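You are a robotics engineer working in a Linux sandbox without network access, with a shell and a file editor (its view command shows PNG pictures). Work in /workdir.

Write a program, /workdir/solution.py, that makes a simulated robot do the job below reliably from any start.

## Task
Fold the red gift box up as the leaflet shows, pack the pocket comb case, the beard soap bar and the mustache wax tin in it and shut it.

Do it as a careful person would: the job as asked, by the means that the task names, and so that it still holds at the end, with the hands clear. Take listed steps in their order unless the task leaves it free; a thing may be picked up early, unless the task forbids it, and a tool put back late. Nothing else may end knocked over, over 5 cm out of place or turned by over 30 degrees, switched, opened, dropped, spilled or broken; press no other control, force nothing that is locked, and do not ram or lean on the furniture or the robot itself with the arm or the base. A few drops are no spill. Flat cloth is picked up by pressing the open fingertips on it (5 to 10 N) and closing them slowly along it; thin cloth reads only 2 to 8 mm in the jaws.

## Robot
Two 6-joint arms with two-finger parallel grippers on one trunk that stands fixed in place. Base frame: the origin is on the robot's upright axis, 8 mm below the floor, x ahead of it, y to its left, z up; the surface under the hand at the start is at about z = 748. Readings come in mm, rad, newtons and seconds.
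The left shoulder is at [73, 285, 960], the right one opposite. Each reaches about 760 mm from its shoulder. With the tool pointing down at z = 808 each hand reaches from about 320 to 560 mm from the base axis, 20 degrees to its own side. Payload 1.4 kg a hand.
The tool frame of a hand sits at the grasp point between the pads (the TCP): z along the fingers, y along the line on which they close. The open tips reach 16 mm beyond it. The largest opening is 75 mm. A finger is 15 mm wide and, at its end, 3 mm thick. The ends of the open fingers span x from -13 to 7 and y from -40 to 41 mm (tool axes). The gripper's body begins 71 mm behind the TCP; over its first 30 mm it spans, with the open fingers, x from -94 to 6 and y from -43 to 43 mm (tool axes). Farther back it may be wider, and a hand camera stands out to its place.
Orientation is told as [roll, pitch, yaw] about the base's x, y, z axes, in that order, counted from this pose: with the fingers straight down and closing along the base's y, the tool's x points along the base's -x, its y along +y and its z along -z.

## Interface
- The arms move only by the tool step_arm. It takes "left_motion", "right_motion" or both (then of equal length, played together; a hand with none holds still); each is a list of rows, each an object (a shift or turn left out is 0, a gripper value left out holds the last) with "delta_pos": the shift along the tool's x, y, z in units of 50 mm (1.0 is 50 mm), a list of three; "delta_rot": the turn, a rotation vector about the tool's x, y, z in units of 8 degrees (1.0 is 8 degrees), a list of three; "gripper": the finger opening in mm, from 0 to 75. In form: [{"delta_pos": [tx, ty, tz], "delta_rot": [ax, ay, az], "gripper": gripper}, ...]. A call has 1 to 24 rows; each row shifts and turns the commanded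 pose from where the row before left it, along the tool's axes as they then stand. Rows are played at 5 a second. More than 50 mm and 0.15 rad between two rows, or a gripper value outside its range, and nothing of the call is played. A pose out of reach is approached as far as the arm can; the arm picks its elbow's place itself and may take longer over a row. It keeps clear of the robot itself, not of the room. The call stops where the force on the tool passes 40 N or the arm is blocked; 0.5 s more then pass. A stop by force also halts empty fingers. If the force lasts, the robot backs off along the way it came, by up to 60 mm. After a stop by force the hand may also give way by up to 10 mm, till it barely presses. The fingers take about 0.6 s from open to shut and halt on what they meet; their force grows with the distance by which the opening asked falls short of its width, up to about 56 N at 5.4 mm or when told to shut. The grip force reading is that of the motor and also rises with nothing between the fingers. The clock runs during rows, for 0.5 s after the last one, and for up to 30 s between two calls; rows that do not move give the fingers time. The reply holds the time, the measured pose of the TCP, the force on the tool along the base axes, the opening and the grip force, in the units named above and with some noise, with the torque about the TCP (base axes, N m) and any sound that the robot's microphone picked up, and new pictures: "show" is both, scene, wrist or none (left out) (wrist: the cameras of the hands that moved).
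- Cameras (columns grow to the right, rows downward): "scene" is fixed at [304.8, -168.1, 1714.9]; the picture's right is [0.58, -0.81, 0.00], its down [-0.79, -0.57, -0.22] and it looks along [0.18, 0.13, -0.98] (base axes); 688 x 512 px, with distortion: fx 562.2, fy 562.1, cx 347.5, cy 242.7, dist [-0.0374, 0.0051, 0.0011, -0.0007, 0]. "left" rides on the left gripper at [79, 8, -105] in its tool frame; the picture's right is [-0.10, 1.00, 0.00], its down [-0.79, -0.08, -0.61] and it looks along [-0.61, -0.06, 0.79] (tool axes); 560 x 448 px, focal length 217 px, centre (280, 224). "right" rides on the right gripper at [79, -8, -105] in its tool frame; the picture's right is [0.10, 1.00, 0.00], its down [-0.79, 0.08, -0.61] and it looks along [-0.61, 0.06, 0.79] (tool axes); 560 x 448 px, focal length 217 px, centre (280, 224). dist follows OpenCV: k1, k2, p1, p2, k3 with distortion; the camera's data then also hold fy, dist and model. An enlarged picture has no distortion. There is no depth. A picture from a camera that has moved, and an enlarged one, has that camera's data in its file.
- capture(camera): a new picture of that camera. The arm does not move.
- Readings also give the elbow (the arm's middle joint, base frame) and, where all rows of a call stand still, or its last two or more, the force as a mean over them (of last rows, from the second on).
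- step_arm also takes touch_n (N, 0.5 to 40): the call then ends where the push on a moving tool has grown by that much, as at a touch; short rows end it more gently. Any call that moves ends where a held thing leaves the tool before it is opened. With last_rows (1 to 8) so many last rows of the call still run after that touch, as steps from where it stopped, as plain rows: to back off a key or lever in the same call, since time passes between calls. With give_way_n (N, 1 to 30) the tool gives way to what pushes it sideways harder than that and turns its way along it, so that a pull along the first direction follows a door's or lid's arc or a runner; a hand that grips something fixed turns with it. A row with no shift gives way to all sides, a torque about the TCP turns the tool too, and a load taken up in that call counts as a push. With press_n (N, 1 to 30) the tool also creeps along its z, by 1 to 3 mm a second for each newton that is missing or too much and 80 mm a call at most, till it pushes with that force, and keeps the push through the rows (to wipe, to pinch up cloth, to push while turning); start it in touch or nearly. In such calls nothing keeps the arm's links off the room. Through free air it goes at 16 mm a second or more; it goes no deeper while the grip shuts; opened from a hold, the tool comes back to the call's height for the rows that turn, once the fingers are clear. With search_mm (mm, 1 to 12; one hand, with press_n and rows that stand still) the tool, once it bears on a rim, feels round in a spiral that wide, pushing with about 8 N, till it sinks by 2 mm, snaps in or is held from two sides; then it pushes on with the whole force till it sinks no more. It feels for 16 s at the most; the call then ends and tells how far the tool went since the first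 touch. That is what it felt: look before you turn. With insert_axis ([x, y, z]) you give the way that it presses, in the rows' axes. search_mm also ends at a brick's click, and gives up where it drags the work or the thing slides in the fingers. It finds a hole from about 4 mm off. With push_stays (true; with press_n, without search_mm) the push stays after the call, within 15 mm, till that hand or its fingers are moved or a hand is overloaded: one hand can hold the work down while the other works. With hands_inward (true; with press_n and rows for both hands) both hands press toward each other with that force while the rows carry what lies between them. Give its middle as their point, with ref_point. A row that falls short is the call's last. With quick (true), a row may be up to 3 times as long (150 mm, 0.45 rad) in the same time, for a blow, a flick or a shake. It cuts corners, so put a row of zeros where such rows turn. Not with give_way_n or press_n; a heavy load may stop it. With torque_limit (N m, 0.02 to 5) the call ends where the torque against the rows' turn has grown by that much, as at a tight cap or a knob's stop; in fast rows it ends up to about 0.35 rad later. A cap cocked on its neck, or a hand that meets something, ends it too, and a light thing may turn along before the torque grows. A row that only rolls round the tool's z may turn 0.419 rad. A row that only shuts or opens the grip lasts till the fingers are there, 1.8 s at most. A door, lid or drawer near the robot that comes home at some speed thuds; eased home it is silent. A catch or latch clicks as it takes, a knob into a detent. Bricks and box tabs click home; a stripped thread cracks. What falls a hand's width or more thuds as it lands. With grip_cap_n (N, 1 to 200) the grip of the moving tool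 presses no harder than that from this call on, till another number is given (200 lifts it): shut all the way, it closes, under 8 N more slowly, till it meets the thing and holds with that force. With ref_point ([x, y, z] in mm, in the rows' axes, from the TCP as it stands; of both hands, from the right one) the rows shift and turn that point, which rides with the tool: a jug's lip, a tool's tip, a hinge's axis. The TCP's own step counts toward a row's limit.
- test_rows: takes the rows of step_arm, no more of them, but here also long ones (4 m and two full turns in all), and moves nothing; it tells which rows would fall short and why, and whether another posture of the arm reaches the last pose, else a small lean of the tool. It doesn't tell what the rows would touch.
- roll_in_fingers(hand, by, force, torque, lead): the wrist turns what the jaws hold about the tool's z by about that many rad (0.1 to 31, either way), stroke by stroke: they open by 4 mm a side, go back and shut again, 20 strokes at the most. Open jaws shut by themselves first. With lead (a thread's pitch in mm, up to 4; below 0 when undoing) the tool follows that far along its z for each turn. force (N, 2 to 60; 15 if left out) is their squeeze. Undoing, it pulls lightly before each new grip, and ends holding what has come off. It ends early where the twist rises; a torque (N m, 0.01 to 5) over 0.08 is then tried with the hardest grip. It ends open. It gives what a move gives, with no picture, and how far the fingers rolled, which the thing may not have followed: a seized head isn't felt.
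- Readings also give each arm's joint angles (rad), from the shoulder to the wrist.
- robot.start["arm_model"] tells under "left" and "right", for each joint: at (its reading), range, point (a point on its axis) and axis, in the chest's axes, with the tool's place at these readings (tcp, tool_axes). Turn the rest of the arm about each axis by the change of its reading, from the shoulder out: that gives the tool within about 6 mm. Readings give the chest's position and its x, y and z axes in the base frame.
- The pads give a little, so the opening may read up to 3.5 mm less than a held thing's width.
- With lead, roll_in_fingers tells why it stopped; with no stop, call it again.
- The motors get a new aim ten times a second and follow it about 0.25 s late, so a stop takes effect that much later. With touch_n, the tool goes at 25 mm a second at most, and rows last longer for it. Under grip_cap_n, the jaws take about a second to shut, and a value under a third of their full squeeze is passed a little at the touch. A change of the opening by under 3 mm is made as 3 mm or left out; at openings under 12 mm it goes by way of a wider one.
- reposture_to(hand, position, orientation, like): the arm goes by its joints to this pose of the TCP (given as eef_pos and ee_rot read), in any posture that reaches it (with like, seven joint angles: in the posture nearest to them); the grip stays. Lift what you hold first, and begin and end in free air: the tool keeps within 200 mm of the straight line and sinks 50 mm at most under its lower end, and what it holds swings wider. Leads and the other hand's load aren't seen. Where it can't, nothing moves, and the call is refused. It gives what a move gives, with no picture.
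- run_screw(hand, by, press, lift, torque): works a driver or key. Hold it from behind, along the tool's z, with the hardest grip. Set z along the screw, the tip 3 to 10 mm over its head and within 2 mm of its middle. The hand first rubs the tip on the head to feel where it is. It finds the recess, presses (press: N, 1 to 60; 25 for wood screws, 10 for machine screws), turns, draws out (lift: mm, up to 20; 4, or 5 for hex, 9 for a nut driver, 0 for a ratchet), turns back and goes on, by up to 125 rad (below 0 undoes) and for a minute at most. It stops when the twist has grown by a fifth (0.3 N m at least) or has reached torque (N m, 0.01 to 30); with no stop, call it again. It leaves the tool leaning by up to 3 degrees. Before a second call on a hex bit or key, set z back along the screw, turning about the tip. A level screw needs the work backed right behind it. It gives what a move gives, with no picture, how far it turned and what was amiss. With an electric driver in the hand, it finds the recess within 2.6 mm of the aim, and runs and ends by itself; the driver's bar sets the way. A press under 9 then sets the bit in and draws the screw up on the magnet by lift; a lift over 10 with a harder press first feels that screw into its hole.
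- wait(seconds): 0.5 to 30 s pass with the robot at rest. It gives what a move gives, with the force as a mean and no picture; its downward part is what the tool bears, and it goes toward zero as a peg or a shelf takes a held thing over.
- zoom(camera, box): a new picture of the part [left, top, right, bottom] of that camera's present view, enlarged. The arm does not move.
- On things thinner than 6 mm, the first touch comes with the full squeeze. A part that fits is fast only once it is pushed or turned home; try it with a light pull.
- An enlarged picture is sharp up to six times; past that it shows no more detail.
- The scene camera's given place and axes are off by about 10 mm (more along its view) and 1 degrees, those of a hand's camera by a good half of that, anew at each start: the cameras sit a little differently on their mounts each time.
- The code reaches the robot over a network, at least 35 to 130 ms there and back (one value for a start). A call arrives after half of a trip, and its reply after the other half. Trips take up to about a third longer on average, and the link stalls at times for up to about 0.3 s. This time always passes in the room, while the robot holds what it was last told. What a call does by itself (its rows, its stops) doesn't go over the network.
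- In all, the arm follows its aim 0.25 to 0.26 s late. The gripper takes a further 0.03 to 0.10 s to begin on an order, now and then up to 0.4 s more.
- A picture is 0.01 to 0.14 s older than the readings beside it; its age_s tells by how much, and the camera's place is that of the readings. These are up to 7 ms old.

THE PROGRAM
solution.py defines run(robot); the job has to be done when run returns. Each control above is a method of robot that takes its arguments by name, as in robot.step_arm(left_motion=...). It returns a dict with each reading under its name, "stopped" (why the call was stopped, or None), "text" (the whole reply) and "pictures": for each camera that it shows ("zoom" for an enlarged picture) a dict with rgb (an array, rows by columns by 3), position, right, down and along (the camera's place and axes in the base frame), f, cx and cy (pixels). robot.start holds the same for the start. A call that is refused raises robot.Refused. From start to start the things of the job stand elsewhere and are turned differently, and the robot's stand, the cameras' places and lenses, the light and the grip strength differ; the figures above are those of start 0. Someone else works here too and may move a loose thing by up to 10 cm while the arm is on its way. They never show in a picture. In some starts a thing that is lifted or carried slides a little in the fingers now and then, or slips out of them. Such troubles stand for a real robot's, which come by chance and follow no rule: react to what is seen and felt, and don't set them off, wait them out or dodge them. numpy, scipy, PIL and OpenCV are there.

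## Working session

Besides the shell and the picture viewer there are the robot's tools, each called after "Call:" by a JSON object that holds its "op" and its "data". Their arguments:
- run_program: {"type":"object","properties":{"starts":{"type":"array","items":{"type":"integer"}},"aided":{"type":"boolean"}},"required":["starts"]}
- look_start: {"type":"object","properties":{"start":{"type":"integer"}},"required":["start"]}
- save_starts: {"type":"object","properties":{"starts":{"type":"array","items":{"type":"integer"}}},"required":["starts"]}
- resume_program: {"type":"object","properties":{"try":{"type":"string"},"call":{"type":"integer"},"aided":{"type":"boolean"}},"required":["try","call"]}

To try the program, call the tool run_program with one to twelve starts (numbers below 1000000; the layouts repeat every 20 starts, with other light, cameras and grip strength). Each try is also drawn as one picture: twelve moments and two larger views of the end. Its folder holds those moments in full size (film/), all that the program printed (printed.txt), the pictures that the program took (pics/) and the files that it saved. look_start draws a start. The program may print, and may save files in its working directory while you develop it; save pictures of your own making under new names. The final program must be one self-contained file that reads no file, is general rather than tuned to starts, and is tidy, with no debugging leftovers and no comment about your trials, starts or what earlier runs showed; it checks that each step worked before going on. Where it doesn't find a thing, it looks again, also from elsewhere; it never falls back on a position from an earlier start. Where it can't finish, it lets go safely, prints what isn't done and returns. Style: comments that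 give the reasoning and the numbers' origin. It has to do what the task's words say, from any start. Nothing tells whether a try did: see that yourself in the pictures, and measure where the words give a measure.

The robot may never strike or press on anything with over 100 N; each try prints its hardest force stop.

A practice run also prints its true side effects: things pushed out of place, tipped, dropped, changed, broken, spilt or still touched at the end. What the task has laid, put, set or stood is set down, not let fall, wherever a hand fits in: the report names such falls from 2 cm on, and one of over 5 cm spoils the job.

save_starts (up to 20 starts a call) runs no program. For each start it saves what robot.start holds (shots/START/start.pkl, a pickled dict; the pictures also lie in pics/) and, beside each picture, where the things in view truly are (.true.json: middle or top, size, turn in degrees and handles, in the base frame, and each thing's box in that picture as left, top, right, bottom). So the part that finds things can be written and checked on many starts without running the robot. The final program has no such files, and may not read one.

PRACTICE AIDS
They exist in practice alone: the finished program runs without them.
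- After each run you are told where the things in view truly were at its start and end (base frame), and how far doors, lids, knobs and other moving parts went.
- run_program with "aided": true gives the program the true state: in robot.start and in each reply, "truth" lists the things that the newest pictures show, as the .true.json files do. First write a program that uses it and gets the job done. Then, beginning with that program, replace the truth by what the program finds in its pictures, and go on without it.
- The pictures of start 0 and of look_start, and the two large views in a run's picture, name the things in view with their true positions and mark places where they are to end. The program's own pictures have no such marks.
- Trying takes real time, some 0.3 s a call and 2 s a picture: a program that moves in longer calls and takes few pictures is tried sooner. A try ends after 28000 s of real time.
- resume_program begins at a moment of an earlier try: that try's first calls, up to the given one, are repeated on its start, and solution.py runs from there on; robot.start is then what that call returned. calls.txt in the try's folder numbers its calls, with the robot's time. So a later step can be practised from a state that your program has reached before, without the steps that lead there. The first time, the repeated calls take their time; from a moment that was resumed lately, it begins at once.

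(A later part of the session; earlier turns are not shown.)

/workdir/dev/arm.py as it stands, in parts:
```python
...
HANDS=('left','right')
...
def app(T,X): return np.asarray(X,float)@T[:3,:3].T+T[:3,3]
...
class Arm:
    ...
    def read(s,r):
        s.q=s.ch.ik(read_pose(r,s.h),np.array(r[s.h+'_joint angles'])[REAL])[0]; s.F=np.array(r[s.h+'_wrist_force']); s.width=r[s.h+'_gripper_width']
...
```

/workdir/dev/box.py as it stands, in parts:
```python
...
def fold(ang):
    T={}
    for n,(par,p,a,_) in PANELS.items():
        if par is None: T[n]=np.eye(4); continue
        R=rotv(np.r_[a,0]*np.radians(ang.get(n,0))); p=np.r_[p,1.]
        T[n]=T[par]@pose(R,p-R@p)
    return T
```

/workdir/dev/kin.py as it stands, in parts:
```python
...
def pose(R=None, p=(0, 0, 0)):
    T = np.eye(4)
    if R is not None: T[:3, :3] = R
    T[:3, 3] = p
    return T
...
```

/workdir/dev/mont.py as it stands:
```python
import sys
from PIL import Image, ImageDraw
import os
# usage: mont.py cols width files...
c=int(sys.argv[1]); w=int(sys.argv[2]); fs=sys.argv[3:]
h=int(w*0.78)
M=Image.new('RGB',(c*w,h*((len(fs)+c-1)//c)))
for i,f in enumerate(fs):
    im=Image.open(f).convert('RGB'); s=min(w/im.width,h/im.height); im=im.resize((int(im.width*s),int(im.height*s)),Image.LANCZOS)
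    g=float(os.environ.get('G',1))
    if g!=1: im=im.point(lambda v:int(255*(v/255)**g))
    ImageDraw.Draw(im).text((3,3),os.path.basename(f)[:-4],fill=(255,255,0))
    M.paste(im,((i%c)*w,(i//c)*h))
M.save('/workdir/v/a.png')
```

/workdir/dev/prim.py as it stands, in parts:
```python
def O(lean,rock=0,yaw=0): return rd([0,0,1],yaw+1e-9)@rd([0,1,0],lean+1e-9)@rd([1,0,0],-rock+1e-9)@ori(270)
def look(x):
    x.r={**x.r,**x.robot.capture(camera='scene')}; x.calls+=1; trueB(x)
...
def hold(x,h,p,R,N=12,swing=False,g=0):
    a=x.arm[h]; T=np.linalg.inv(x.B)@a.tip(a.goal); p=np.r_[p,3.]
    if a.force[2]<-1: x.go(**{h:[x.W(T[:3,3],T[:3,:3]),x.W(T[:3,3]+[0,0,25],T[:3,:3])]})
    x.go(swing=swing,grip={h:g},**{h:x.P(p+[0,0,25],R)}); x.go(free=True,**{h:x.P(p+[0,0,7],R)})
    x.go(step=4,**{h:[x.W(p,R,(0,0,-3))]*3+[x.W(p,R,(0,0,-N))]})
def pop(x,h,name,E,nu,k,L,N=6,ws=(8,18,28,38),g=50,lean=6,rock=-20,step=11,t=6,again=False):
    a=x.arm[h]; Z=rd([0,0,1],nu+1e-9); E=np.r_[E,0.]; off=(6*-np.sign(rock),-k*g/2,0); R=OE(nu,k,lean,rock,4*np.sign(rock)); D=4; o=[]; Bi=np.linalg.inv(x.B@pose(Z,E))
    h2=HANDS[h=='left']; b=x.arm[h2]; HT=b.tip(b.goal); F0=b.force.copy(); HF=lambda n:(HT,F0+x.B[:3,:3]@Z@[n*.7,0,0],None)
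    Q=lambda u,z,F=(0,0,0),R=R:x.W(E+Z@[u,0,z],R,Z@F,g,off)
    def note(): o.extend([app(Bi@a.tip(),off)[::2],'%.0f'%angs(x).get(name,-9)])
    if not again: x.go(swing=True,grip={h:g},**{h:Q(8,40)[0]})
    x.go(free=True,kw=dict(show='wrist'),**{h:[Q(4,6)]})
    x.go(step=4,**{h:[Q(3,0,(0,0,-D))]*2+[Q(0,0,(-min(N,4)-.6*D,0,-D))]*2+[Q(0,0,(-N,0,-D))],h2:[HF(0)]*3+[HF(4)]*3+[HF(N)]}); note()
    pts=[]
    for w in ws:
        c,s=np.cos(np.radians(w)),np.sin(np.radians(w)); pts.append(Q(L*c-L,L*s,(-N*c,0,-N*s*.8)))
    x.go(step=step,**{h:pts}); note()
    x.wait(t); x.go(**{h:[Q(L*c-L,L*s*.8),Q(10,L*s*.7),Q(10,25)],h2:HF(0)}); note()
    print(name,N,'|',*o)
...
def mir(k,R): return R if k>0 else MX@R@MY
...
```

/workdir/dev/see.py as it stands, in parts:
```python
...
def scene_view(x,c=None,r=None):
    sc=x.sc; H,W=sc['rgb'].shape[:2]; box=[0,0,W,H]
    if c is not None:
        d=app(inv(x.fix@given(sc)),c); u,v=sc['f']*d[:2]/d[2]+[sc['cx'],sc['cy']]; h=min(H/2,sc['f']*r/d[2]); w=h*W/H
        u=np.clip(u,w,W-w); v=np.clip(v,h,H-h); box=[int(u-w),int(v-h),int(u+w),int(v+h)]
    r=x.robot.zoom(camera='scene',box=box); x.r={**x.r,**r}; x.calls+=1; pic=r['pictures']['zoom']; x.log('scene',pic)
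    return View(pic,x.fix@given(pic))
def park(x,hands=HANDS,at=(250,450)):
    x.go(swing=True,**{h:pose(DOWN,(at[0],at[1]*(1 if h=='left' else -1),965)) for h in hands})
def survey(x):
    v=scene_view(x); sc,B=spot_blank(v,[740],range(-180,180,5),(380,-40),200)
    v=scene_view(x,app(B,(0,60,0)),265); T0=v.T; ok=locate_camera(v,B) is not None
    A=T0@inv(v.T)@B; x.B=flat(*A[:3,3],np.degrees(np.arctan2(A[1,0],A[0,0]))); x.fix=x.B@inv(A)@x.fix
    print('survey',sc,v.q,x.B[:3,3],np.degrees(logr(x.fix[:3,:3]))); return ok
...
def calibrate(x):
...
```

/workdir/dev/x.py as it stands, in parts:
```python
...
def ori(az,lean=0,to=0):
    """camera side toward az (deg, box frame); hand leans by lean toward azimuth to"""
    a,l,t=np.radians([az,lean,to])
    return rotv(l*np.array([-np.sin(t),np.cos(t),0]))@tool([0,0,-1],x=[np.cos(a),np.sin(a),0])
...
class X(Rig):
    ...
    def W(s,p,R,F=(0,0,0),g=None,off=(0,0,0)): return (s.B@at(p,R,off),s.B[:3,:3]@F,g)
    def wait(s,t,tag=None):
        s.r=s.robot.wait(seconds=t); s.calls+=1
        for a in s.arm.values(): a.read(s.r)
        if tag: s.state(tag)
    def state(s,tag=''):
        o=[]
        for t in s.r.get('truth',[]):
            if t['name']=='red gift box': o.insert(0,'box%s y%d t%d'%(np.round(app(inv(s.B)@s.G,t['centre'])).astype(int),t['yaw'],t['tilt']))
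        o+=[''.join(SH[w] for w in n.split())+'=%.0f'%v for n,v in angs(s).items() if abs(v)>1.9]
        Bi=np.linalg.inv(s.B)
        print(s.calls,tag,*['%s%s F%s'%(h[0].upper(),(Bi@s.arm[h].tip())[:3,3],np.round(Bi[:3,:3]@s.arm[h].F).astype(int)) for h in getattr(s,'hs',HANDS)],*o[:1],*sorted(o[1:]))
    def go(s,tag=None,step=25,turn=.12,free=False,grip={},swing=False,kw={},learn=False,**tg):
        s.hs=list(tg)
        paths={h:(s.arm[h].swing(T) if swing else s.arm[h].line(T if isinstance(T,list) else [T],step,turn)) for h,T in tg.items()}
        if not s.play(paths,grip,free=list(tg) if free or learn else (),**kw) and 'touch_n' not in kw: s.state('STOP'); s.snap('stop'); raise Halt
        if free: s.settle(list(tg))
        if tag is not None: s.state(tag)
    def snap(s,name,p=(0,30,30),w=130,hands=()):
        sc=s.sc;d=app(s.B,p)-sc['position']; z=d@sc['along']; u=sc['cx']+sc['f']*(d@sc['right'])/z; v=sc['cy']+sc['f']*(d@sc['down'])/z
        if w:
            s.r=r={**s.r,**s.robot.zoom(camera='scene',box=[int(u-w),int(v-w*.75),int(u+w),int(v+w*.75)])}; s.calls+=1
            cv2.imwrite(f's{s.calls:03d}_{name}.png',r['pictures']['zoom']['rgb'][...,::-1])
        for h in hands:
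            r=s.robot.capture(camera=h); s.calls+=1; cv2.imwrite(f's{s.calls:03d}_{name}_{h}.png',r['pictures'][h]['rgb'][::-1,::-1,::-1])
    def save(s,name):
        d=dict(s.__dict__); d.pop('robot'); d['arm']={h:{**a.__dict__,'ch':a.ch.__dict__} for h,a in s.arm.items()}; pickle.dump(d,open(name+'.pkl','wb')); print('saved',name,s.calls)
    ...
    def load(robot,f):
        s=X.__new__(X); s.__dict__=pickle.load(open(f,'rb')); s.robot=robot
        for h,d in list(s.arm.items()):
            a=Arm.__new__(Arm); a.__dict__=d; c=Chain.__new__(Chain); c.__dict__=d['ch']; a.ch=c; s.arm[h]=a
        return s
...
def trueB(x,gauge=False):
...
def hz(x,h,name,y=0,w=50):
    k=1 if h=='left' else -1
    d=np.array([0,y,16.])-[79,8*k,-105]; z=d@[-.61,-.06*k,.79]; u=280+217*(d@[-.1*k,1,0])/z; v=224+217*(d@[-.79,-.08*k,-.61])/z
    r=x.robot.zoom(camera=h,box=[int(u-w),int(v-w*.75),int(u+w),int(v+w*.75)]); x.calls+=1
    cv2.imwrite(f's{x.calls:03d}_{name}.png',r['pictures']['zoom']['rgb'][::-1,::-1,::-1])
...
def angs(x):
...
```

View /workdir/v/a.png

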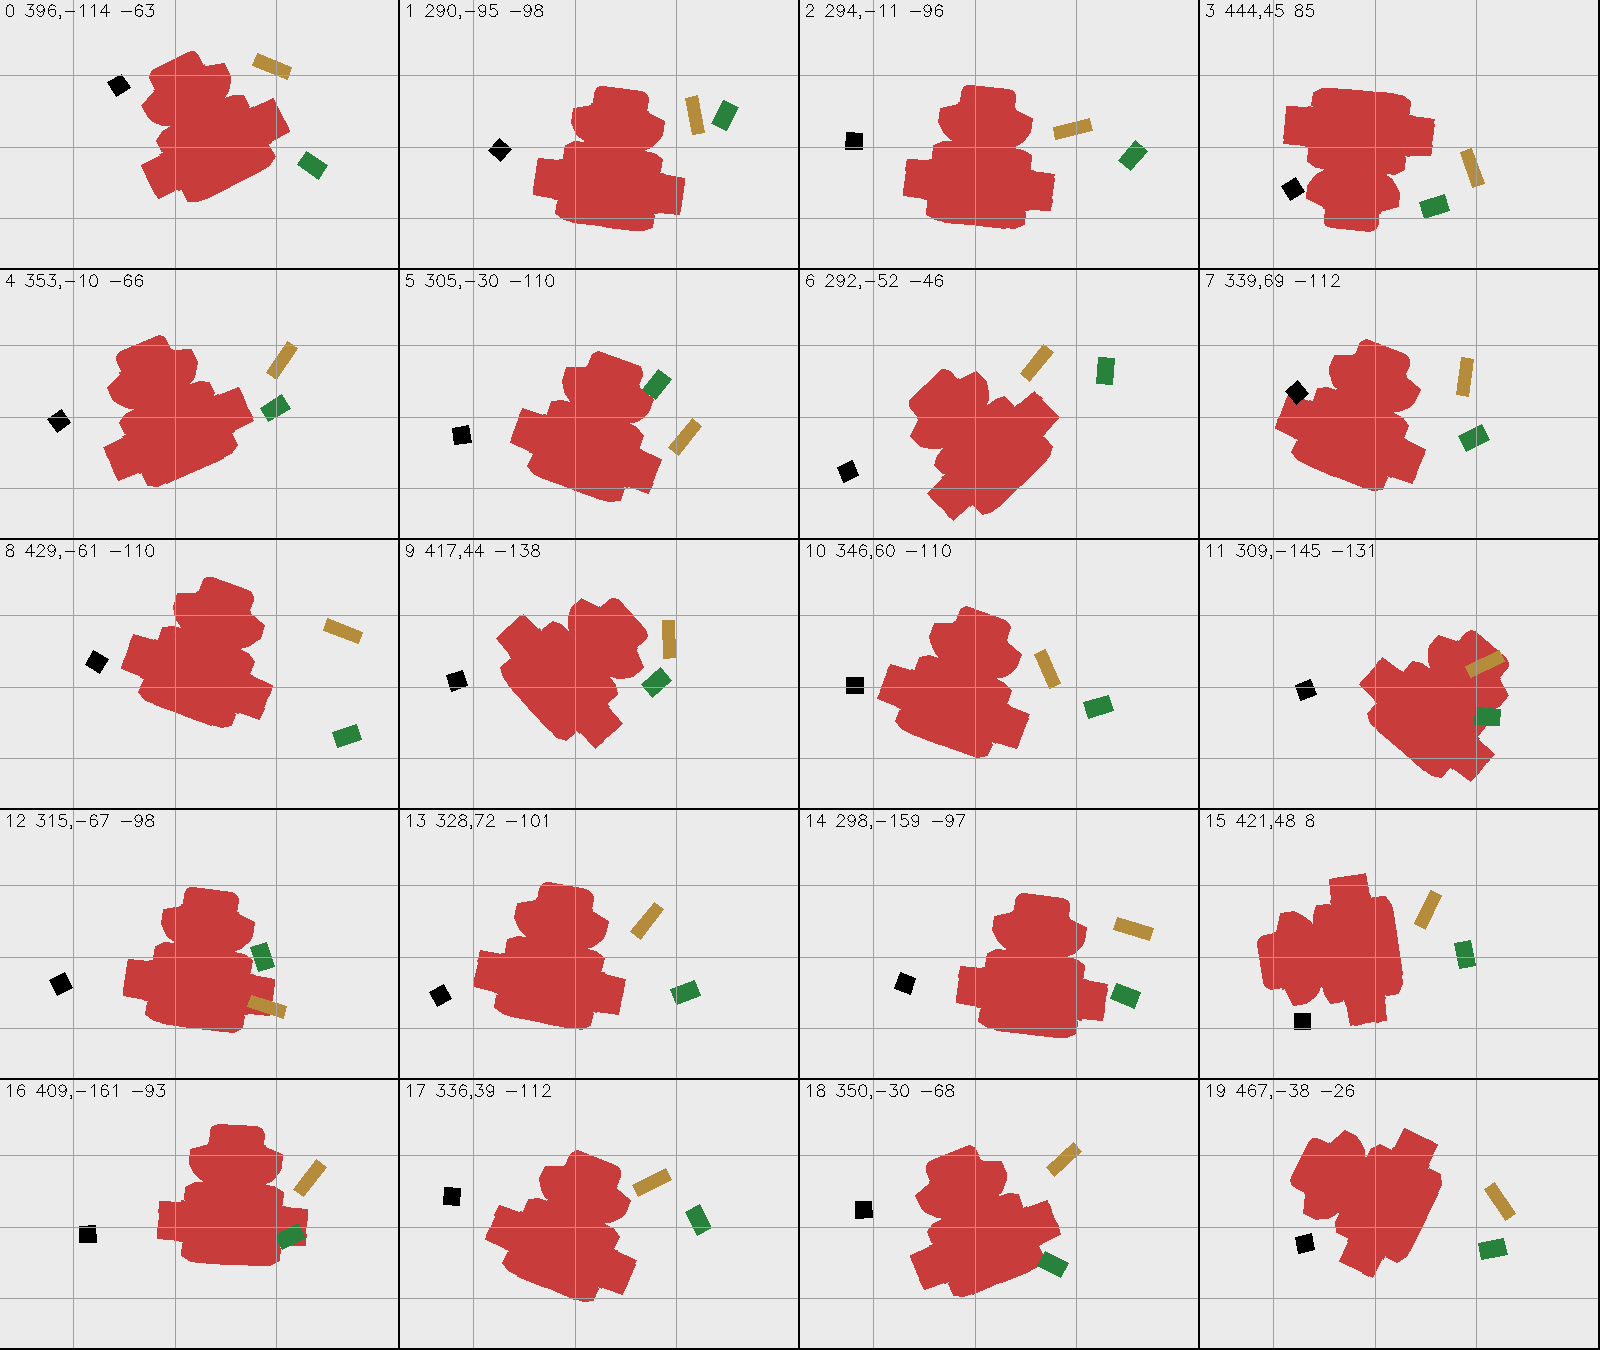

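```bash
cd /workdir/dev && cat > e5.py <<'E'
def run(robot):
    x=X(robot); park(x); survey(x); calibrate(x); park(x); scene_view(x); trueB(x,True); x.save('a')
    hold(x,'right',(25,0),ori(360,40,360),14,swing=True,g=50)
    pop(x,'left','left inner wall',(-206.8,0),180,-1,58,ws=(10,20,40)); x.state()
    pop(x,'left','left inner wall',(-206.8,0),180,-1,58,N=4,ws=(20,40,60,80),again=True,t=10); look(x); x.state()
E
python3 - <<'E'
s=open('prim.py').read()
s=s.replace("    x.wait(t); x.go(**{h:[Q(L*c-L,L*s*.8)","    x.wait(t,'held'); x.go(**{h:[Q(L*c-L,L*s*.8)")
open('prim.py','w').write(s)
E
cat kin.py arm.py x.py box.py see.py prim.py e5.py > ../solution.py
```

```text
(no output)
```

Call:
{"op": "run_program", "data": {"starts": [1,14,22,12], "aided": true}}

```text
start 1: the program crashed; ended at 97 s after 56 calls; force stops 1, the hardest at 40 N; side effects: gift box is still touched; gift box left inner is still touched; picture: runs/047_start1/film.png
truly, at the start (base frame, mm): red gift box middle [290.0, -95.0, 741.0], turned -98.0 degrees; pocket comb case middle [489.0, -337.0, 748.0], turned -169.0 degrees; red gift box inside top [294.0, -96.0, 742.0], turned -98.0 degrees; beard soap bar middle [489.0, -420.0, 749.0], turned 154.0 degrees; mustache wax tin middle [392.0, 210.0, 749.0], turned 49.0 degrees; red gift box left outer wall middle [307.0, 21.0, 741.0], turned to -0.0 degrees (shut 90.0, open 0.0); red gift box left wall top middle [311.0, 52.0, 741.0], turned to 0.0 degrees (shut 90.0, open 0.0); red gift box left front ear middle [223.0, 26.0, 741.0], turned to -0.0 degrees (shut 90.0, open 0.0); red gift box left inner wall middle [315.0, 83.0, 741.0], turned to 0.0 degrees (shut 90.0, open 0.0); red gift box right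 back ear middle [357.0, -216.0, 741.0], turned to 0.0 degrees (shut 90.0, open 0.0); red gift box right inner wall middle [265.0, -273.0, 741.0], turned to 0.0 degrees (shut 90.0, open 0.0); red gift box right lid wing middle [445.0, -220.0, 741.0], turned to 0.0 degrees (shut 90.0, open 0.0); red gift box left back ear middle [388.0, 2.0, 741.0], turned to 0.0 degrees (shut 90.0, open 0.0); red gift box right wall top middle [269.0, -243.0, 741.0], turned to 0.0 degrees (shut 90.0, open 0.0); red gift box front wall middle [206.0, -84.0, 741.0], turned to 0.0 degrees (shut 90.0, open 0.0); red gift box right outer wall middle [274.0, -212.0, 741.0], turned to -0.0 degrees (shut 90.0, open 0.0)
truly, at the end (base frame, mm): red gift box middle [291.0, -94.0, 741.0], turned -98.0 degrees; pocket comb case middle [489.0, -337.0, 748.0], turned -169.0 degrees; red gift box inside top [295.0, -95.0, 742.0], turned -98.0 degrees; beard soap bar middle [489.0, -420.0, 749.0], turned 154.0 degrees; mustache wax tin middle [392.0, 210.0, 749.0], turned 49.0 degrees; red gift box left inner wall middle [316.0, 83.0, 745.0], turned to 5.6 degrees (shut 90.0, open 0.0); red gift box left wall top middle [312.0, 53.0, 741.0], turned to 2.2 degrees (shut 90.0, open 0.0); red gift box left outer wall middle [307.0, 22.0, 741.0], turned to -0.0 degrees (shut 90.0, open 0.0); red gift box right outer wall middle [274.0, -211.0, 741.0], turned to 0.0 degrees (shut 90.0, open 0.0); red gift box front wall middle [207.0, -83.0, 741.0], turned to 0.0 degrees (shut 90.0, open 0.0); red gift box back wall middle [375.0, -106.0, 741.0], turned to -0.0 degrees (shut 90.0, open 0.0); red gift box left front ear middle [224.0, 27.0, 741.0], turned to 0.0 degrees (shut 90.0, open 0.0); red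 gift box right front ear middle [193.0, -192.0, 741.0], turned to 0.0 degrees (shut 90.0, open 0.0); red gift box right back ear middle [358.0, -216.0, 741.0], turned to 0.0 degrees (shut 90.0, open 0.0); red gift box right wall top middle [270.0, -242.0, 741.0], turned to -0.0 degrees (shut 90.0, open 0.0); red gift box left back ear middle [389.0, 3.0, 741.0], turned to 0.0 degrees (shut 90.0, open 0.0)
truly, parts that move: red gift box left outer wall turns from 90 (shut) to 0 (open) degrees: -0 at the start, -0 to -0 on the way, -0 at the end; red gift box left wall top turns from 90 (shut) to 0 (open) degrees: 0 at the start, 0 to 15.8 on the way, 2.2 at the end; red gift box left front ear turns from 90 (shut) to 0 (open) degrees: -0 at the start, -0 to -0 on the way, 0 at the end; red gift box left inner wall turns from 90 (shut) to 0 (open) degrees: 0 at the start, 0 to 18.9 on the way, 5.6 at the end; red gift box right back ear turns from 90 (shut) to 0 (open) degrees: 0 at the start, 0 to 0 on the way, 0 at the end; red gift box right inner wall turns from 90 (shut) to 0 (open) degrees: 0 at the start, 0 to 0 on the way, -0 at the end; red gift box right lid wing turns from 90 (shut) to 0 (open) degrees: 0 at the start, 0 to 0 on the way, 0 at the end; red gift box left back ear turns from 90 (shut) to 0 (open) degrees: 0 at the start, 0 to 0 on the way, 0 at the end
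Traceback (most recent call last):
  File "solution.py", line 529, in run
    pop(x,'left','left inner wall',(-206.8,0),180,-1,58,N=4,ws=(20,40,60,80),again=True,t=10); look(x); x.state()
    ~~~^^^^^^^^^^^^^^^^^^^^^^^^^^^^^^^^^^^^^^^^^^^^^^^^^^^^^^^^^^^^^^^^^^^^^^^^^^^^^^^^^^^^^^
  File "solution.py", line 423, in pop
    x.go(step=4,**{h:[Q(3,0,(0,0,-D))]*2+[Q(0,0,(-min(N,4)-.6*D,0,-D))]*2+[Q(0,0,(-N,0,-D))],h2:[HF(0)]*3+[HF(4)]*3+[HF(N)]}); note()
    ~~~~^^^^^^^^^^^^^^^^^^^^^^^^^^^^^^^^^^^^^^^^^^^^^^^^^^^^^^^^^^^^^^^^^^^^^^^^^^^^^^^^^^^^^^^^^^^^^^^^^^^^^^^^^^^^^^^^^^^^^
  File "solution.py", line 189, in go
    if not s.play(paths,grip,free=list(tg) if free or learn else (),**kw) and 'touch_n' not in kw: s.state('STOP'); s.snap('stop'); raise Halt
                                                                                                                                    ^^^^^^^^^^
<run_path>.Halt

start 14: the program ran to its end; ended at 112 s after 60 calls; force stops 0; side effects: gift box is still touched; picture: runs/047_start14/film.png
truly, at the start (base frame, mm): red gift box middle [298.0, -159.0, 744.0], turned -97.0 degrees; pocket comb case middle [478.0, -444.0, 751.0], turned 73.0 degrees; red gift box inside top [302.0, -159.0, 745.0], turned -97.0 degrees; beard soap bar middle [292.0, -422.0, 752.0], turned 68.0 degrees; mustache wax tin middle [326.0, 195.0, 752.0], turned -111.0 degrees; red gift box right outer wall middle [285.0, -276.0, 744.0], turned to -0.0 degrees (shut 90.0, open 0.0); red gift box right wall top middle [281.0, -307.0, 744.0], turned to 0.0 degrees (shut 90.0, open 0.0); red gift box left wall top middle [315.0, -11.0, 744.0], turned to 0.0 degrees (shut 90.0, open 0.0); red gift box left inner wall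 middle [318.0, 19.0, 744.0], turned to 0.0 degrees (shut 90.0, open 0.0); red gift box right inner wall middle [278.0, -338.0, 744.0], turned to 0.0 degrees (shut 90.0, open 0.0); red gift box left outer wall middle [311.0, -42.0, 744.0], turned to -0.0 degrees (shut 90.0, open 0.0); red gift box right front ear middle [203.0, -259.0, 744.0], turned to -0.0 degrees (shut 90.0, open 0.0); red gift box left front ear middle [228.0, -40.0, 744.0], turned to -0.0 degrees (shut 90.0, open 0.0); red gift box right back ear middle [368.0, -278.0, 744.0], turned to 0.0 degrees (shut 90.0, open 0.0); red gift box left back ear middle [393.0, -59.0, 744.0], turned to 0.0 degrees (shut 90.0, open 0.0); red gift box front wall middle [214.0, -149.0, 744.0], turned to 0.0 degrees (shut 90.0, open 0.0)
truly, at the end (base frame, mm): red gift box middle [299.0, -158.0, 744.0], turned -96.0 degrees; pocket comb case middle [478.0, -444.0, 751.0], turned 73.0 degrees; red gift box inside top [303.0, -159.0, 745.0], turned -96.0 degrees; beard soap bar middle [292.0, -422.0, 752.0], turned 68.0 degrees; mustache wax tin middle [326.0, 195.0, 752.0], turned -111.0 degrees; red gift box left inner wall middle [318.0, 16.0, 760.0], turned to 10.9 degrees (shut 90.0, open 0.0); red gift box left wall top middle [315.0, -11.0, 745.0], turned to 19.8 degrees (shut 90.0, open 0.0); red gift box right outer wall middle [286.0, -275.0, 744.0], turned to 0.0 degrees (shut 90.0, open 0.0); red gift box left outer wall middle [312.0, -42.0, 744.0], turned to 0.2 degrees (shut 90.0, open 0.0); red gift box front wall middle [215.0, -149.0, 744.0], turned to 0.0 degrees (shut 90.0, open 0.0); red gift box back wall middle [383.0, -168.0, 744.0], turned to 0.0 degrees (shut 90.0, open 0.0); red gift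 box right front ear middle [204.0, -259.0, 744.0], turned to 0.0 degrees (shut 90.0, open 0.0); red gift box right wall top middle [282.0, -306.0, 744.0], turned to -0.0 degrees (shut 90.0, open 0.0); red gift box right back ear middle [369.0, -278.0, 744.0], turned to 0.0 degrees (shut 90.0, open 0.0); red gift box left front ear middle [228.0, -39.0, 744.0], turned to 0.0 degrees (shut 90.0, open 0.0); red gift box left back ear middle [394.0, -58.0, 744.0], turned to 0.0 degrees (shut 90.0, open 0.0)
truly, parts that move: red gift box right outer wall turns from 90 (shut) to 0 (open) degrees: -0 at the start, -0 to -0 on the way, 0 at the end; red gift box right wall top turns from 90 (shut) to 0 (open) degrees: 0 at the start, 0 to 0 on the way, -0 at the end; red gift box left wall top turns from 90 (shut) to 0 (open) degrees: 0 at the start, 0 to 38.2 on the way, 19.8 at the end; red gift box left inner wall turns from 90 (shut) to 0 (open) degrees: 0 at the start, 0 to 24.8 on the way, 10.9 at the end; red gift box right inner wall turns from 90 (shut) to 0 (open) degrees: 0 at the start, 0 to 0 on the way, -0 at the end; red gift box left outer wall turns from 90 (shut) to 0 (open) degrees: -0 at the start, -0 to 3.3 on the way, 0.2 at the end; red gift box right front ear turns from 90 (shut) to 0 (open) degrees: -0 at the start, -0 to -0 on the way, 0 at the end; red gift box left front ear turns from 90 (shut) to 0 (open) degrees: -0 at the start, -0 to -0 on the way, 0 at the end

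start 22: the program ran to its end; ended at 112 s after 60 calls; force stops 0; side effects: gift box is still touched; picture: runs/047_start22/film.png
truly, at the start (base frame, mm): red gift box middle [294.0, -11.0, 738.0], turned -96.0 degrees; pocket comb case middle [451.0, -274.0, 745.0], turned 103.0 degrees; red gift box inside top [298.0, -12.0, 739.0], turned -96.0 degrees; beard soap bar middle [376.0, -442.0, 747.0], turned -41.0 degrees; mustache wax tin middle [416.0, 338.0, 746.0], turned 178.0 degrees; red gift box right inner wall middle [276.0, -190.0, 738.0], turned to 0.0 degrees (shut 90.0, open 0.0); red gift box right wall top middle [279.0, -159.0, 738.0], turned to 0.0 degrees (shut 90.0, open 0.0); red gift box right back ear middle [366.0, -130.0, 738.0], turned to 0.0 degrees (shut 90.0, open 0.0); red gift box right outer wall middle [282.0, -128.0, 738.0], turned to -0.0 degrees (shut 90.0, open 0.0); red gift box right lid wing middle [453.0, -130.0, 738.0], turned to 0.0 degrees (shut 90.0, open 0.0); red gift box left front ear middle [223.0, 107.0, 738.0], turned to -0.0 degrees (shut 90.0, open 0.0); red gift box left outer wall middle [306.0, 106.0, 738.0], turned to -0.0 degrees (shut 90.0, open 0.0); red gift box right front ear middle [200.0, -113.0, 738.0], turned to -0.0 degrees (shut 90.0, open 0.0); red gift box front wall middle [210.0, -2.0, 738.0], turned to 0.0 degrees (shut 90.0, open 0.0); red gift box left wall top middle [310.0, 137.0, 738.0], turned to 0.0 degrees (shut 90.0, open 0.0); red gift box back wall middle [379.0, -20.0, 738.0], turned to -0.0 degrees (shut 90.0, open 0.0)
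truly, at the end (base frame, mm): red gift box middle [295.0, -10.0, 738.0], turned -96.0 degrees; pocket comb case middle [451.0, -274.0, 745.0], turned 103.0 degrees; red gift box inside top [299.0, -11.0, 739.0], turned -96.0 degrees; beard soap bar middle [376.0, -442.0, 747.0], turned -41.0 degrees; mustache wax tin middle [416.0, 338.0, 746.0], turned 178.0 degrees; red gift box left inner wall middle [313.0, 162.0, 757.0], turned to 25.6 degrees (shut 90.0, open 0.0); red gift box left wall top middle [310.0, 138.0, 739.0], turned to 11.4 degrees (shut 90.0, open 0.0); red gift box right outer wall middle [283.0, -127.0, 738.0], turned to 0.0 degrees (shut 90.0, open 0.0); red gift box left outer wall middle [307.0, 107.0, 739.0], turned to 0.5 degrees (shut 90.0, open 0.0); red gift box front wall middle [211.0, -2.0, 738.0], turned to 0.0 degrees (shut 90.0, open 0.0); red gift box back wall middle [380.0, -19.0, 738.0], turned to 0.0 degrees (shut 90.0, open 0.0); red gift box right front ear middle [201.0, -112.0, 738.0], turned to 0.0 degrees (shut 90.0, open 0.0); red gift box right wall top middle [280.0, -158.0, 738.0], turned to -0.0 degrees (shut 90.0, open 0.0); red gift box right back ear middle [367.0, -129.0, 738.0], turned to 0.0 degrees (shut 90.0, open 0.0); red gift box left back ear middle [389.0, 91.0, 738.0], turned to 0.0 degrees (shut 90.0, open 0.0); red gift box left front ear middle [223.0, 108.0, 738.0], turned to 0.0 degrees (shut 90.0, open 0.0)
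truly, parts that move: red gift box right inner wall turns from 90 (shut) to 0 (open) degrees: 0 at the start, 0 to 0 on the way, -0 at the end; red gift box right wall top turns from 90 (shut) to 0 (open) degrees: 0 at the start, 0 to 0 on the way, -0 at the end; red gift box right back ear turns from 90 (shut) to 0 (open) degrees: 0 at the start, 0 to 0 on the way, 0 at the end; red gift box right outer wall turns from 90 (shut) to 0 (open) degrees: -0 at the start, -0 to -0 on the way, 0 at the end; red gift box right lid wing turns from 90 (shut) to 0 (open) degrees: 0 at the start, 0 to 0 on the way, 0 at the end; red gift box left front ear turns from 90 (shut) to 0 (open) degrees: -0 at the start, -0 to -0 on the way, 0 at the end; red gift box left outer wall turns from 90 (shut) to 0 (open) degrees: -0 at the start, -0 to 0.7 on the way, 0.5 at the end; red gift box right front ear turns from 90 (shut) to 0 (open) degrees: -0 at the start, -0 to -0 on the way, 0 at the end

start 12: the program ran to its end; ended at 109 s after 56 calls; force stops 0; side effects: gift box is still touched; picture: runs/047_start12/film.png
truly, at the start (base frame, mm): red gift box middle [315.0, -67.0, 744.0], turned -98.0 degrees; pocket comb case middle [261.0, -258.0, 753.0], turned -108.0 degrees; red gift box inside top [319.0, -68.0, 745.0], turned -98.0 degrees; beard soap bar middle [401.0, -245.0, 752.0], turned 18.0 degrees; mustache wax tin middle [325.0, 319.0, 752.0], turned -61.0 degrees; red gift box right inner wall middle [290.0, -245.0, 744.0], turned to -0.0 degrees (shut 90.0, open 0.0); red gift box right wall top middle [294.0, -214.0, 744.0], turned to -0.0 degrees (shut 90.0, open 0.0); red gift box right back ear middle [382.0, -188.0,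 744.0], turned to 0.0 degrees (shut 90.0, open 0.0); red gift box right outer wall middle [299.0, -183.0, 744.0], turned to -0.0 degrees (shut 90.0, open 0.0); red gift box left wall top middle [335.0, 80.0, 744.0], turned to 0.0 degrees (shut 90.0, open 0.0); red gift box left inner wall middle [340.0, 111.0, 744.0], turned to 0.0 degrees (shut 90.0, open 0.0); red gift box left outer wall middle [331.0, 49.0, 744.0], turned to -0.0 degrees (shut 90.0, open 0.0); red gift box left front ear middle [247.0, 54.0, 744.0], turned to -0.0 degrees (shut 90.0, open 0.0); red gift box right lid wing middle [470.0, -191.0, 744.0], turned to 0.0 degrees (shut 90.0, open 0.0); red gift box left back ear middle [413.0, 31.0, 744.0], turned to 0.0 degrees (shut 90.0, open 0.0); red gift box right front ear middle [217.0, -165.0, 744.0], turned to -0.0 degrees (shut 90.0, open 0.0)
truly, at the end (base frame, mm): red gift box middle [315.0, -66.0, 744.0], turned -98.0 degrees; pocket comb case middle [262.0, -256.0, 753.0], turned -108.0 degrees; red gift box inside top [319.0, -66.0, 745.0], turned -98.0 degrees; beard soap bar middle [401.0, -245.0, 752.0], turned 18.0 degrees; mustache wax tin middle [325.0, 319.0, 752.0], turned -61.0 degrees; red gift box left inner wall middle [339.0, 107.0, 761.0], turned to 21.8 degrees (shut 90.0, open 0.0); red gift box left wall top middle [336.0, 81.0, 745.0], turned to 11.4 degrees (shut 90.0, open 0.0); red gift box right outer wall middle [299.0, -182.0, 744.0], turned to 0.0 degrees (shut 90.0, open 0.0); red gift box left outer wall middle [332.0, 51.0, 744.0], turned to 0.3 degrees (shut 90.0, open 0.0); red gift box front wall middle [232.0, -54.0, 744.0], turned to 0.0 degrees (shut 90.0, open 0.0); red gift box back wall middle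 [400.0, -78.0, 744.0], turned to 0.0 degrees (shut 90.0, open 0.0); red gift box right front ear middle [218.0, -164.0, 744.0], turned to 0.0 degrees (shut 90.0, open 0.0); red gift box right wall top middle [295.0, -213.0, 744.0], turned to 0.0 degrees (shut 90.0, open 0.0); red gift box right back ear middle [383.0, -187.0, 744.0], turned to 0.0 degrees (shut 90.0, open 0.0); red gift box left back ear middle [413.0, 32.0, 744.0], turned to 0.0 degrees (shut 90.0, open 0.0); red gift box left front ear middle [248.0, 55.0, 744.0], turned to 0.0 degrees (shut 90.0, open 0.0)
truly, parts that move: red gift box right inner wall turns from 90 (shut) to 0 (open) degrees: -0 at the start, -0 to -0 on the way, -0 at the end; red gift box right wall top turns from 90 (shut) to 0 (open) degrees: -0 at the start, -0 to -0 on the way, 0 at the end; red gift box right back ear turns from 90 (shut) to 0 (open) degrees: 0 at the start, 0 to 0 on the way, 0 at the end; red gift box right outer wall turns from 90 (shut) to 0 (open) degrees: -0 at the start, -0 to -0 on the way, 0 at the end; red gift box left wall top turns from 90 (shut) to 0 (open) degrees: 0 at the start, 0 to 25.3 on the way, 11.4 at the end; red gift box left inner wall turns from 90 (shut) to 0 (open) degrees: 0 at the start, 0 to 41.5 on the way, 21.8 at the end; red gift box left outer wall turns from 90 (shut) to 0 (open) degrees: -0 at the start, -0 to 5.6 on the way, 0.3 at the end; red gift box left front ear turns from 90 (shut) to 0 (open) degrees: -0 at the start, -0 to -0 on the way, 0 at the end
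```

```bash
cd /workdir && for d in runs/047*; do echo $d; cat $d/o.txt; done
```

```text
runs/047_start1
survey 4923.0 (298, np.float64(0.11), np.float64(0.96)) [274.2 -94.4 763.8] [-0.1 -0.  -0. ]
left 0.9049479166666666
right 0.9290322580645162
left 0.8872451019592164 (np.int64(14), np.float64(0.7700090443384395)) [  0.2   0.2   0.9  -2.2   0.2  -2.2   3.1   7.5   5.2  -0.3  -0.2  -0.2 -16.   -2.3  25.7   0.1  -1.3]
right 0.93215859030837 (np.int64(14), np.float64(0.609553674165026)) [-0.8  0.3  0.1  1.9 -1.9 -4.8  0.3  3.4 13.3 -0.   0.3 -0.1 -4.4  4.9 22.2 -0.3 -1.1]
gauge [-5.8 -0.3 -0.2] [ 0.   0.  -0.3]
saved a 34
50 held L[-170.6    2.7   37.7] F[-4  0  1] box[-1  1  1] y-98 t0 Liw=19 Lwt=16
left inner wall 6 | [-2.2  0.4] -0 [-11.8  33. ] 19 [ 9.5 21.5] 5
51  L[-192.     4.4   26. ] F[ 1  1 -1] R[27.  -2.6  4.2] F[ 4  0 21] box[-1  1  1] y-98 t0 Liw=5 Lwt=2
  !! 55 ['stopped in row 7 (right hand): the force on the tool passed its limit at 40 N (the readings are from after the stop); the commanded pose is now the measured one']
55 STOP L[-181.3    3.9    5.3] F[0 1 1] R[24.1  0.1  7.5] F[1 1 0] box[-1  1  1] y-98 t0 Liw=6 Lwt=2
runs/047_start12
survey 4926.0 (329, np.float64(0.12), np.float64(1.0)) [303.6 -50.7 769.4] [-0.5 -0.2 -0. ]
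left 0.8832432432432432
right 0.8448275862068966
left 0.8810506566604127 (np.int64(14), np.float64(0.8778152715709153)) [  0.4   0.2  -0.1  -3.6  -0.3   0.2   3.8  -2.8  -0.3  -0.6   0.6   0.1 -18.3  16.9  28.    0.3  -0.9]
right 0.882065880439203 (np.int64(14), np.float64(0.5161228146075104)) [ -0.8   0.5  -0.3  -2.6  -0.6  -3.6   1.8   5.    5.2  -0.1   0.6   0.1 -21.7  22.3  27.2  -0.   -1. ]
gauge [ 8.5 -3.6 -1.2] [ 0.   0.  -0.6]
saved a 34
45 held L[-170.8    4.4   37.8] F[-4  1  1] box[-1  0  1] y-98 t0 Liw=19 Lwt=16
left inner wall 6 | [-2.1  0.7] -0 [-11.6  33.5] 19 [ 8.2 23.2] 5
46  L[-190.8    6.    27.8] F[1 0 0] R[27.8 -1.4  4.4] F[ 6 -1 23] box[-1  0  1] y-98 t0 Liw=5 Lwt=2
54 held L[-142.5    0.9   54.4] F[-2 -1  0] box[-1  0  1] y-98 t0 Liw=42 Low=6 Lwt=25
left inner wall 4 | [-1.5  0.9] 5 [-39.4  50.4] 41 [ 8.5 26.4] 22
56  L[-190.1    6.2   31. ] F[ 0 -1  1] R[28.4 -1.2  4.4] F[ 5 -1 23] box[0 0 1] y-98 t0 Liw=22 Lwt=11
runs/047_start14
survey 5166.0 (344, np.float64(0.1), np.float64(1.0)) [ 293.  -174.1  751.8] [ 0.5 -0.1  0. ]
left 0.9484536082474226
right 0.9650180940892642
left 0.9346058677978084 (np.int64(14), np.float64(0.8115710282779744)) [  0.3   0.1  -0.3   3.3   0.1   1.6  -3.5  -0.5   9.2  -0.2  -0.2  -0.   12.7 -16.1   5.1   0.3  -0.9]
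right 0.9202081526452732 (np.int64(14), np.float64(0.6890890883862153)) [ -0.5   0.   -0.3  -4.7  -0.7  -4.8   3.2   0.5   0.5   0.6   0.7  -0.1 -22.4  -8.8   9.9  -0.4  -0.9]
gauge [-0.1 -2.6  1.3] [ 0.   0.  -0.3]
saved a 34
49 held L[-171.3    3.6   36.7] F[-5 -1  1] box[0 1 1] y-96 t0 Liw=17 Lwt=16
left inner wall 6 | [-3.   0.4] -0 [-11.2  32.3] 17 [ 8.9 20.5] 4
50  L[-191.4    5.3   24.8] F[1 1 0] R[26.8 -4.6  5.7] F[ 6 -5 26] box[0 1 1] y-96 t0 Liw=4 Lwt=2
58 held L[-147.2    3.3   54.7] F[-3 -1  2] box[-1  1  1] y-96 t0 Liw=24 Low=3 Lwt=38
left inner wall 4 | [-2.6  0.3] 4 [-35.1  51.1] 25 [ 8.2 28.3] 11
60  L[-190.    5.   33.] F[-1  0  0] R[27.3 -5.2  6.2] F[ 5 -3 26] box[0 0 1] y-96 t0 Liw=11 Lwt=20
runs/047_start22
survey 5109.0 (305, np.float64(0.12), np.float64(0.97)) [319.7 -30.  755.6] [ 0.3  1.2 -0. ]
left 0.9024390243902439
right 0.9355203619909502
left 0.8845070422535212 (np.int64(14), np.float64(0.7600540602049491)) [ -1.1   0.8  -0.3  -1.8  -2.7   1.5   3.7  -1.2  12.2  -0.    0.3  -0.1  18.4 -17.   19.3   0.2  -1.1]
right 0.9396657154504688 (np.int64(14), np.float64(0.8663895565016048)) [  0.4  -0.7   0.1   4.4  -0.3  -0.7  -1.2  -1.1   4.7  -0.1   0.2   0.2  48.9 -19.4  12.5   0.2  -0.4]
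gauge [-7.8 -0.7  2.7] [0.  0.  0.4]
saved a 34
50 held L[-153.4    7.1   43.3] F[0 0 1] box[-1  1  1] y-96 t0
left inner wall 6 | [2.2 0.7] -0 [-22.8  33.5] -0 [ 7.4 24.5] -0
51  L[-189.9    6.7   29.2] F[1 0 0] R[27.5 -5.4  3.3] F[ 4 -2 20] box[-1  1  1] y-96 t0
58 held L[-142.4    1.3   56.6] F[-3  0  2] box[-1  1  1] y-96 t0 Liw=47 Lwt=25
left inner wall 4 | [-1.3  0.8] -0 [-39.9  52.9] 47 [ 7.8 25. ] 26
60  L[-189.7    7.4   29.6] F[1 0 1] R[27.4 -6.6  3.1] F[ 4 -2 23] box[0 0 1] y-96 t0 Liw=26 Lwt=11
```

```bash
cd /workdir; cat runs/045_start2/o.txt; ls runs/045_start2 runs/045_start2/pics | tr '\n' ' '; G=0.7 python3 dev/mont.py 4 400 runs/045_start2/s*.png
```

```text
225 near R[248.2   3.7  16.7] F[-1  2  0] box[0 0 1] y-87 t0 Rbe=87 Rfe=94 Riw=18 Rwt=15 bw=74 fw=79 l=4
226 p50 R[138.7  -2.2  74.3] F[ 1 -1  0] box[0 0 1] y-87 t0 Rbe=87 Rfe=94 Riw=38 Rlg=66 Row=47 Rwt=38 bw=74 fw=79 l=4
227 p87 R[81.7 -2.5 64.2] F[1 0 1] box[0 0 1] y-87 t0 Rbe=88 Rfe=94 Riw=37 Rlg=63 Row=85 Rwt=38 bw=71 fw=79 l=5
228 p88 R[72.8 -4.5 37.7] F[-1  0  2] box[0 0 1] y-87 t0 Rbe=93 Rfe=94 Riw=64 Rlg=63 Row=90 Rwt=38 bw=71 fw=79 l=4
230 q130 R[69.7 -1.9 34.4] F[ 6 -4  8] box[0 0 1] y-87 t0 Rbe=95 Rfe=99 Riw=99 Rlg=63 Row=92 Rwt=22 bw=71 fw=79 l=5
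231 q160 R[75.2 -2.1 30. ] F[ 3 -6 10] box[0 0 1] y-87 t0 Rbe=90 Rfe=91 Riw=117 Rlg=63 Row=91 Rwt=28 bw=72 fw=79 l=4
232 q180 R[81.7 -2.2 27.8] F[ 2 -5  8] box[0 0 1] y-87 t0 Rbe=90 Rfe=90 Riw=124 Rlg=63 Row=90 Rwt=44 bw=72 fw=80 l=5
233 sq R[84.9 -1.9 27.2] F[ 5 -6 10] box[0 1 1] y-87 t0 Rbe=90 Rfe=90 Riw=129 Rlg=63 Row=90 Rwt=49 bw=73 fw=80 l=5
237 open R[84.7 -4.1 85.2] F[ 0 -1 -2] box[2 0 1] y-88 t0 Rbe=87 Rfe=90 Riw=72 Rlg=62 Row=51 Rwt=24 bw=73 fw=81 l=4
saved b 240
runs/045_start2: b.pkl calls.txt film film.png jl.pkl o.txt pics printed.txt s229_up.png s234_sq.png s235_sq_left.png s236_sq_right.png s238_end.png s239_end_left.png s240_end_right.png solution.py  runs/045_start2/pics: 268_scene.json 268_scene.png 274_right.json 274_right.png 274_scene.json 274_scene.png 275_right.json 275_right.png 275_scene.json 275_scene.png 276_right.json 276_right.png 276_scene.json 276_scene.png 277_zoom.json 277_zoom.png 278_right.json 278_right.png 278_scene.json 278_scene.png 279_right.json 279_right.png 279_scene.json 279_scene.png 280_right.json 280_right.png 280_scene.json 280_scene.png 281_right.json 281_right.png 281_scene.json 281_scene.png 282_zoom.json 282_zoom.png 283_left.json 283_left.png 284_right.json 284_right.png 285_right.json 285_right.png 285_scene.json 285_scene.png 286_zoom.json 286_zoom.png 287_left.json 287_left.png 288_right.json 288_right.png 
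```

View /workdir/v/a.png

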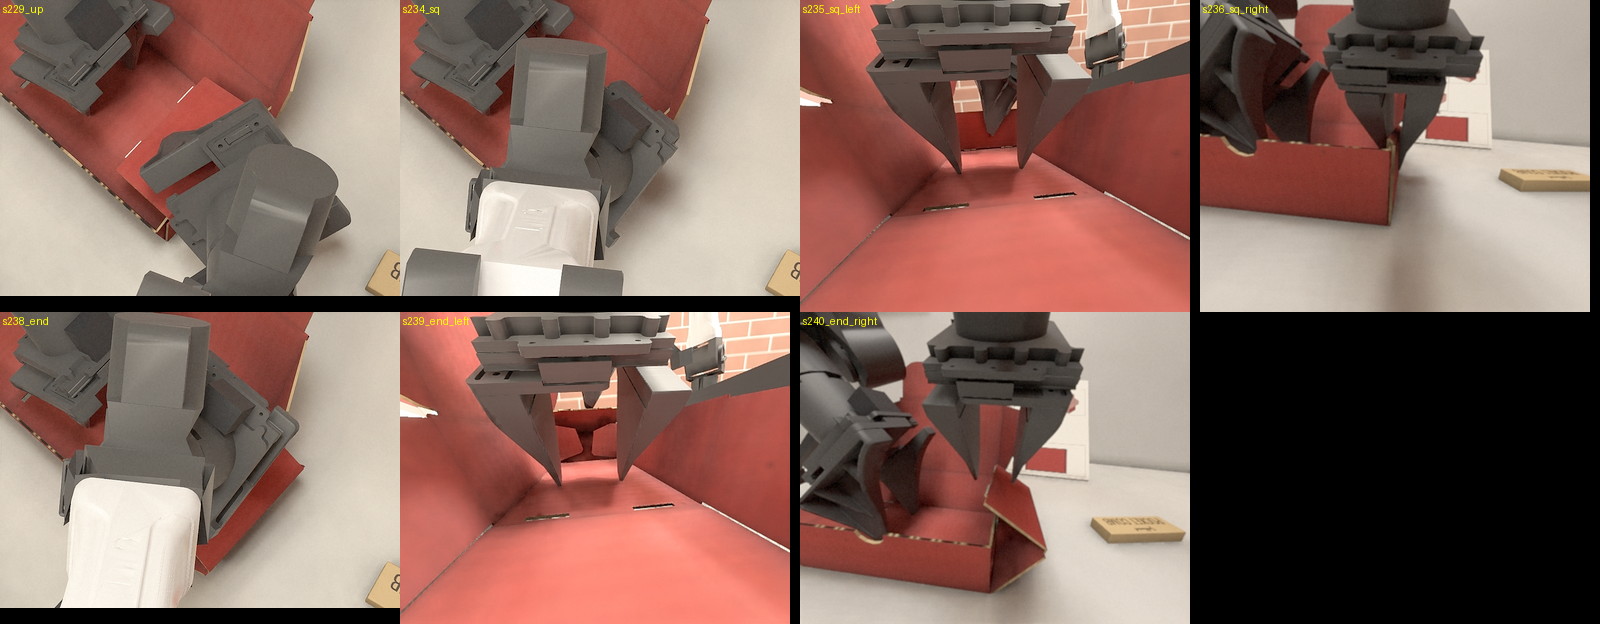

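```bash
cd /workdir/dev && cat > e5.py <<'E'
def side2(x,h,first,ten,press,cap,rock=-28,v0=-5,d=44):
    k=1 if h=='right' else -1; P=x.P; S=dict(show='both'); nu=0 if k>0 else 180; M=np.array([k,1,1.])
    def pts(ph,ps):
        x.ang.update({h+' outer':ph,h+' top':ps/2,h+' inner':ps/2}); T=fold(x.ang)
        return T[h+' inner'],T[h+' outer']
    ex=lambda ps:np.interp(ps,[70,130],[0,ten])
    def push(ph,ps,f=1.5,back=0,g=70):
        I,_=pts(ph,ps); lam=np.interp(ph+ps,[32,100,190],[8,25,36]); R=mir(k,O(lam,rock))
        if ph+ps<80: p=app(I,[k*206.8,v0,0]); off=(0,g/2+5,-(56-d))
        else: p=app(I,[k*(151+d+ex(ps)),v0,-3-back]); off=(0,g/2+1.5,-1)
        off=np.array(off)*[1,k,1]
        return x.W(p+[k*back,0,0],R,I[:3,2]*f*(back==0),g,off)
    def pinch(ps,sq=0,dz=0):
        I,Ow=pts(88,ps); a=app(I,[k*(151+d+ex(ps)),v0,-3]); b=app(Ow,[k*(88.3+16-ex(ps)),v0,-3]); e=(b-a)*M
        return x.W((a+b)/2-[0,0,dz],mir(k,O(np.degrees(np.arctan2(-e[2],e[0])) if ps<160 else (180-ps)/2,rock)),(-k*1.,0,0),min(75,max(0,np.linalg.norm(e)-4-sq)),(0,0,-1))
    if first:
        x.go('near',free=True,grip={h:70},**{h:[pose(None,(0,0,25))@push(0,32,back=20)[0],push(0,32,back=10)]})
        x.go(step=8,**{h:[push(*a) for a in [(0,32),(0,45),(0,60),(8,70),(20,70),(35,70),(50,70),(65,70),(78,70),(87,70)]]})
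    else:
        x.go(**{h:[pose(None,(0,0,90))@pinch(180)[0],push(50,95,back=12)]})
        x.go(step=8,**{h:[push(*a) for a in [(50,95),(65,95),(78,95),(87,95)]]})
    x.go('p',step=8,kw=S,**{h:[push(*a) for a in [(88,85),(88,100)]]})
    for seg in ((100,110,120,130),(140,150,160),(170,180)):
        x.go('q%d'%seg[-1],step=4,turn=.05,kw={**S,'grip_cap_n':200},**{h:[pinch(a,-4) for a in seg]})
    x.go('sq',kw={**S,'grip_cap_n':cap},**{h:[pinch(180,20)]*6})
    x.go('press',step=3,kw=S,**{h:[pinch(180,20,press)]*3})
    x.go('hard',kw={**S,'grip_cap_n':200},**{h:[pinch(180,20,press)]*5}); hz(x,'left','z',w=60)
    x.go('open',kw=S,**{h:[pinch(180,-25)]*4+[(pose(None,(0,0,70))@pinch(180)[0],np.zeros(3),None)]})
    return angs(x).get(h+' outer wall',0)>80
def run(robot):
    x=X.load(robot,'/workdir/runs/040_start2/a.pkl')
    side2(x,'right',1,6,12,8,d=40) or side2(x,'right',0,0,25,15,d=36)
    x.snap('end',(86,0,30),80,hands=HANDS); x.save('b')
E
cat kin.py arm.py x.py box.py see.py prim.py e5.py > ../solution.py; head -3 ../runs/045_start2/calls.txt; tail -5 ../runs/045_start2/solution.py
```

```text
1 3.4 s step_arm
2 4.2 s step_arm
3 4.9 s step_arm
    x.go('sq',kw=S,**{h:[pinch(180,20)]*6}); x.snap('sq',(86*k,0,30),80,hands=HANDS)
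    x.go('open',kw=S,**{h:[pinch(180,-25)]*4+[(pose(None,(0,0,70))@pinch(180)[0],np.zeros(3),None)]}); x.snap('end',(86*k,0,30),80,hands=HANDS)
def run(robot):
    x=X.load(robot,'/workdir/runs/040_start2/a.pkl'); P=x.P; W=x.W; S=dict(show='both')
    side(x,'right',rock=-35,pops=False); x.save('b')
```

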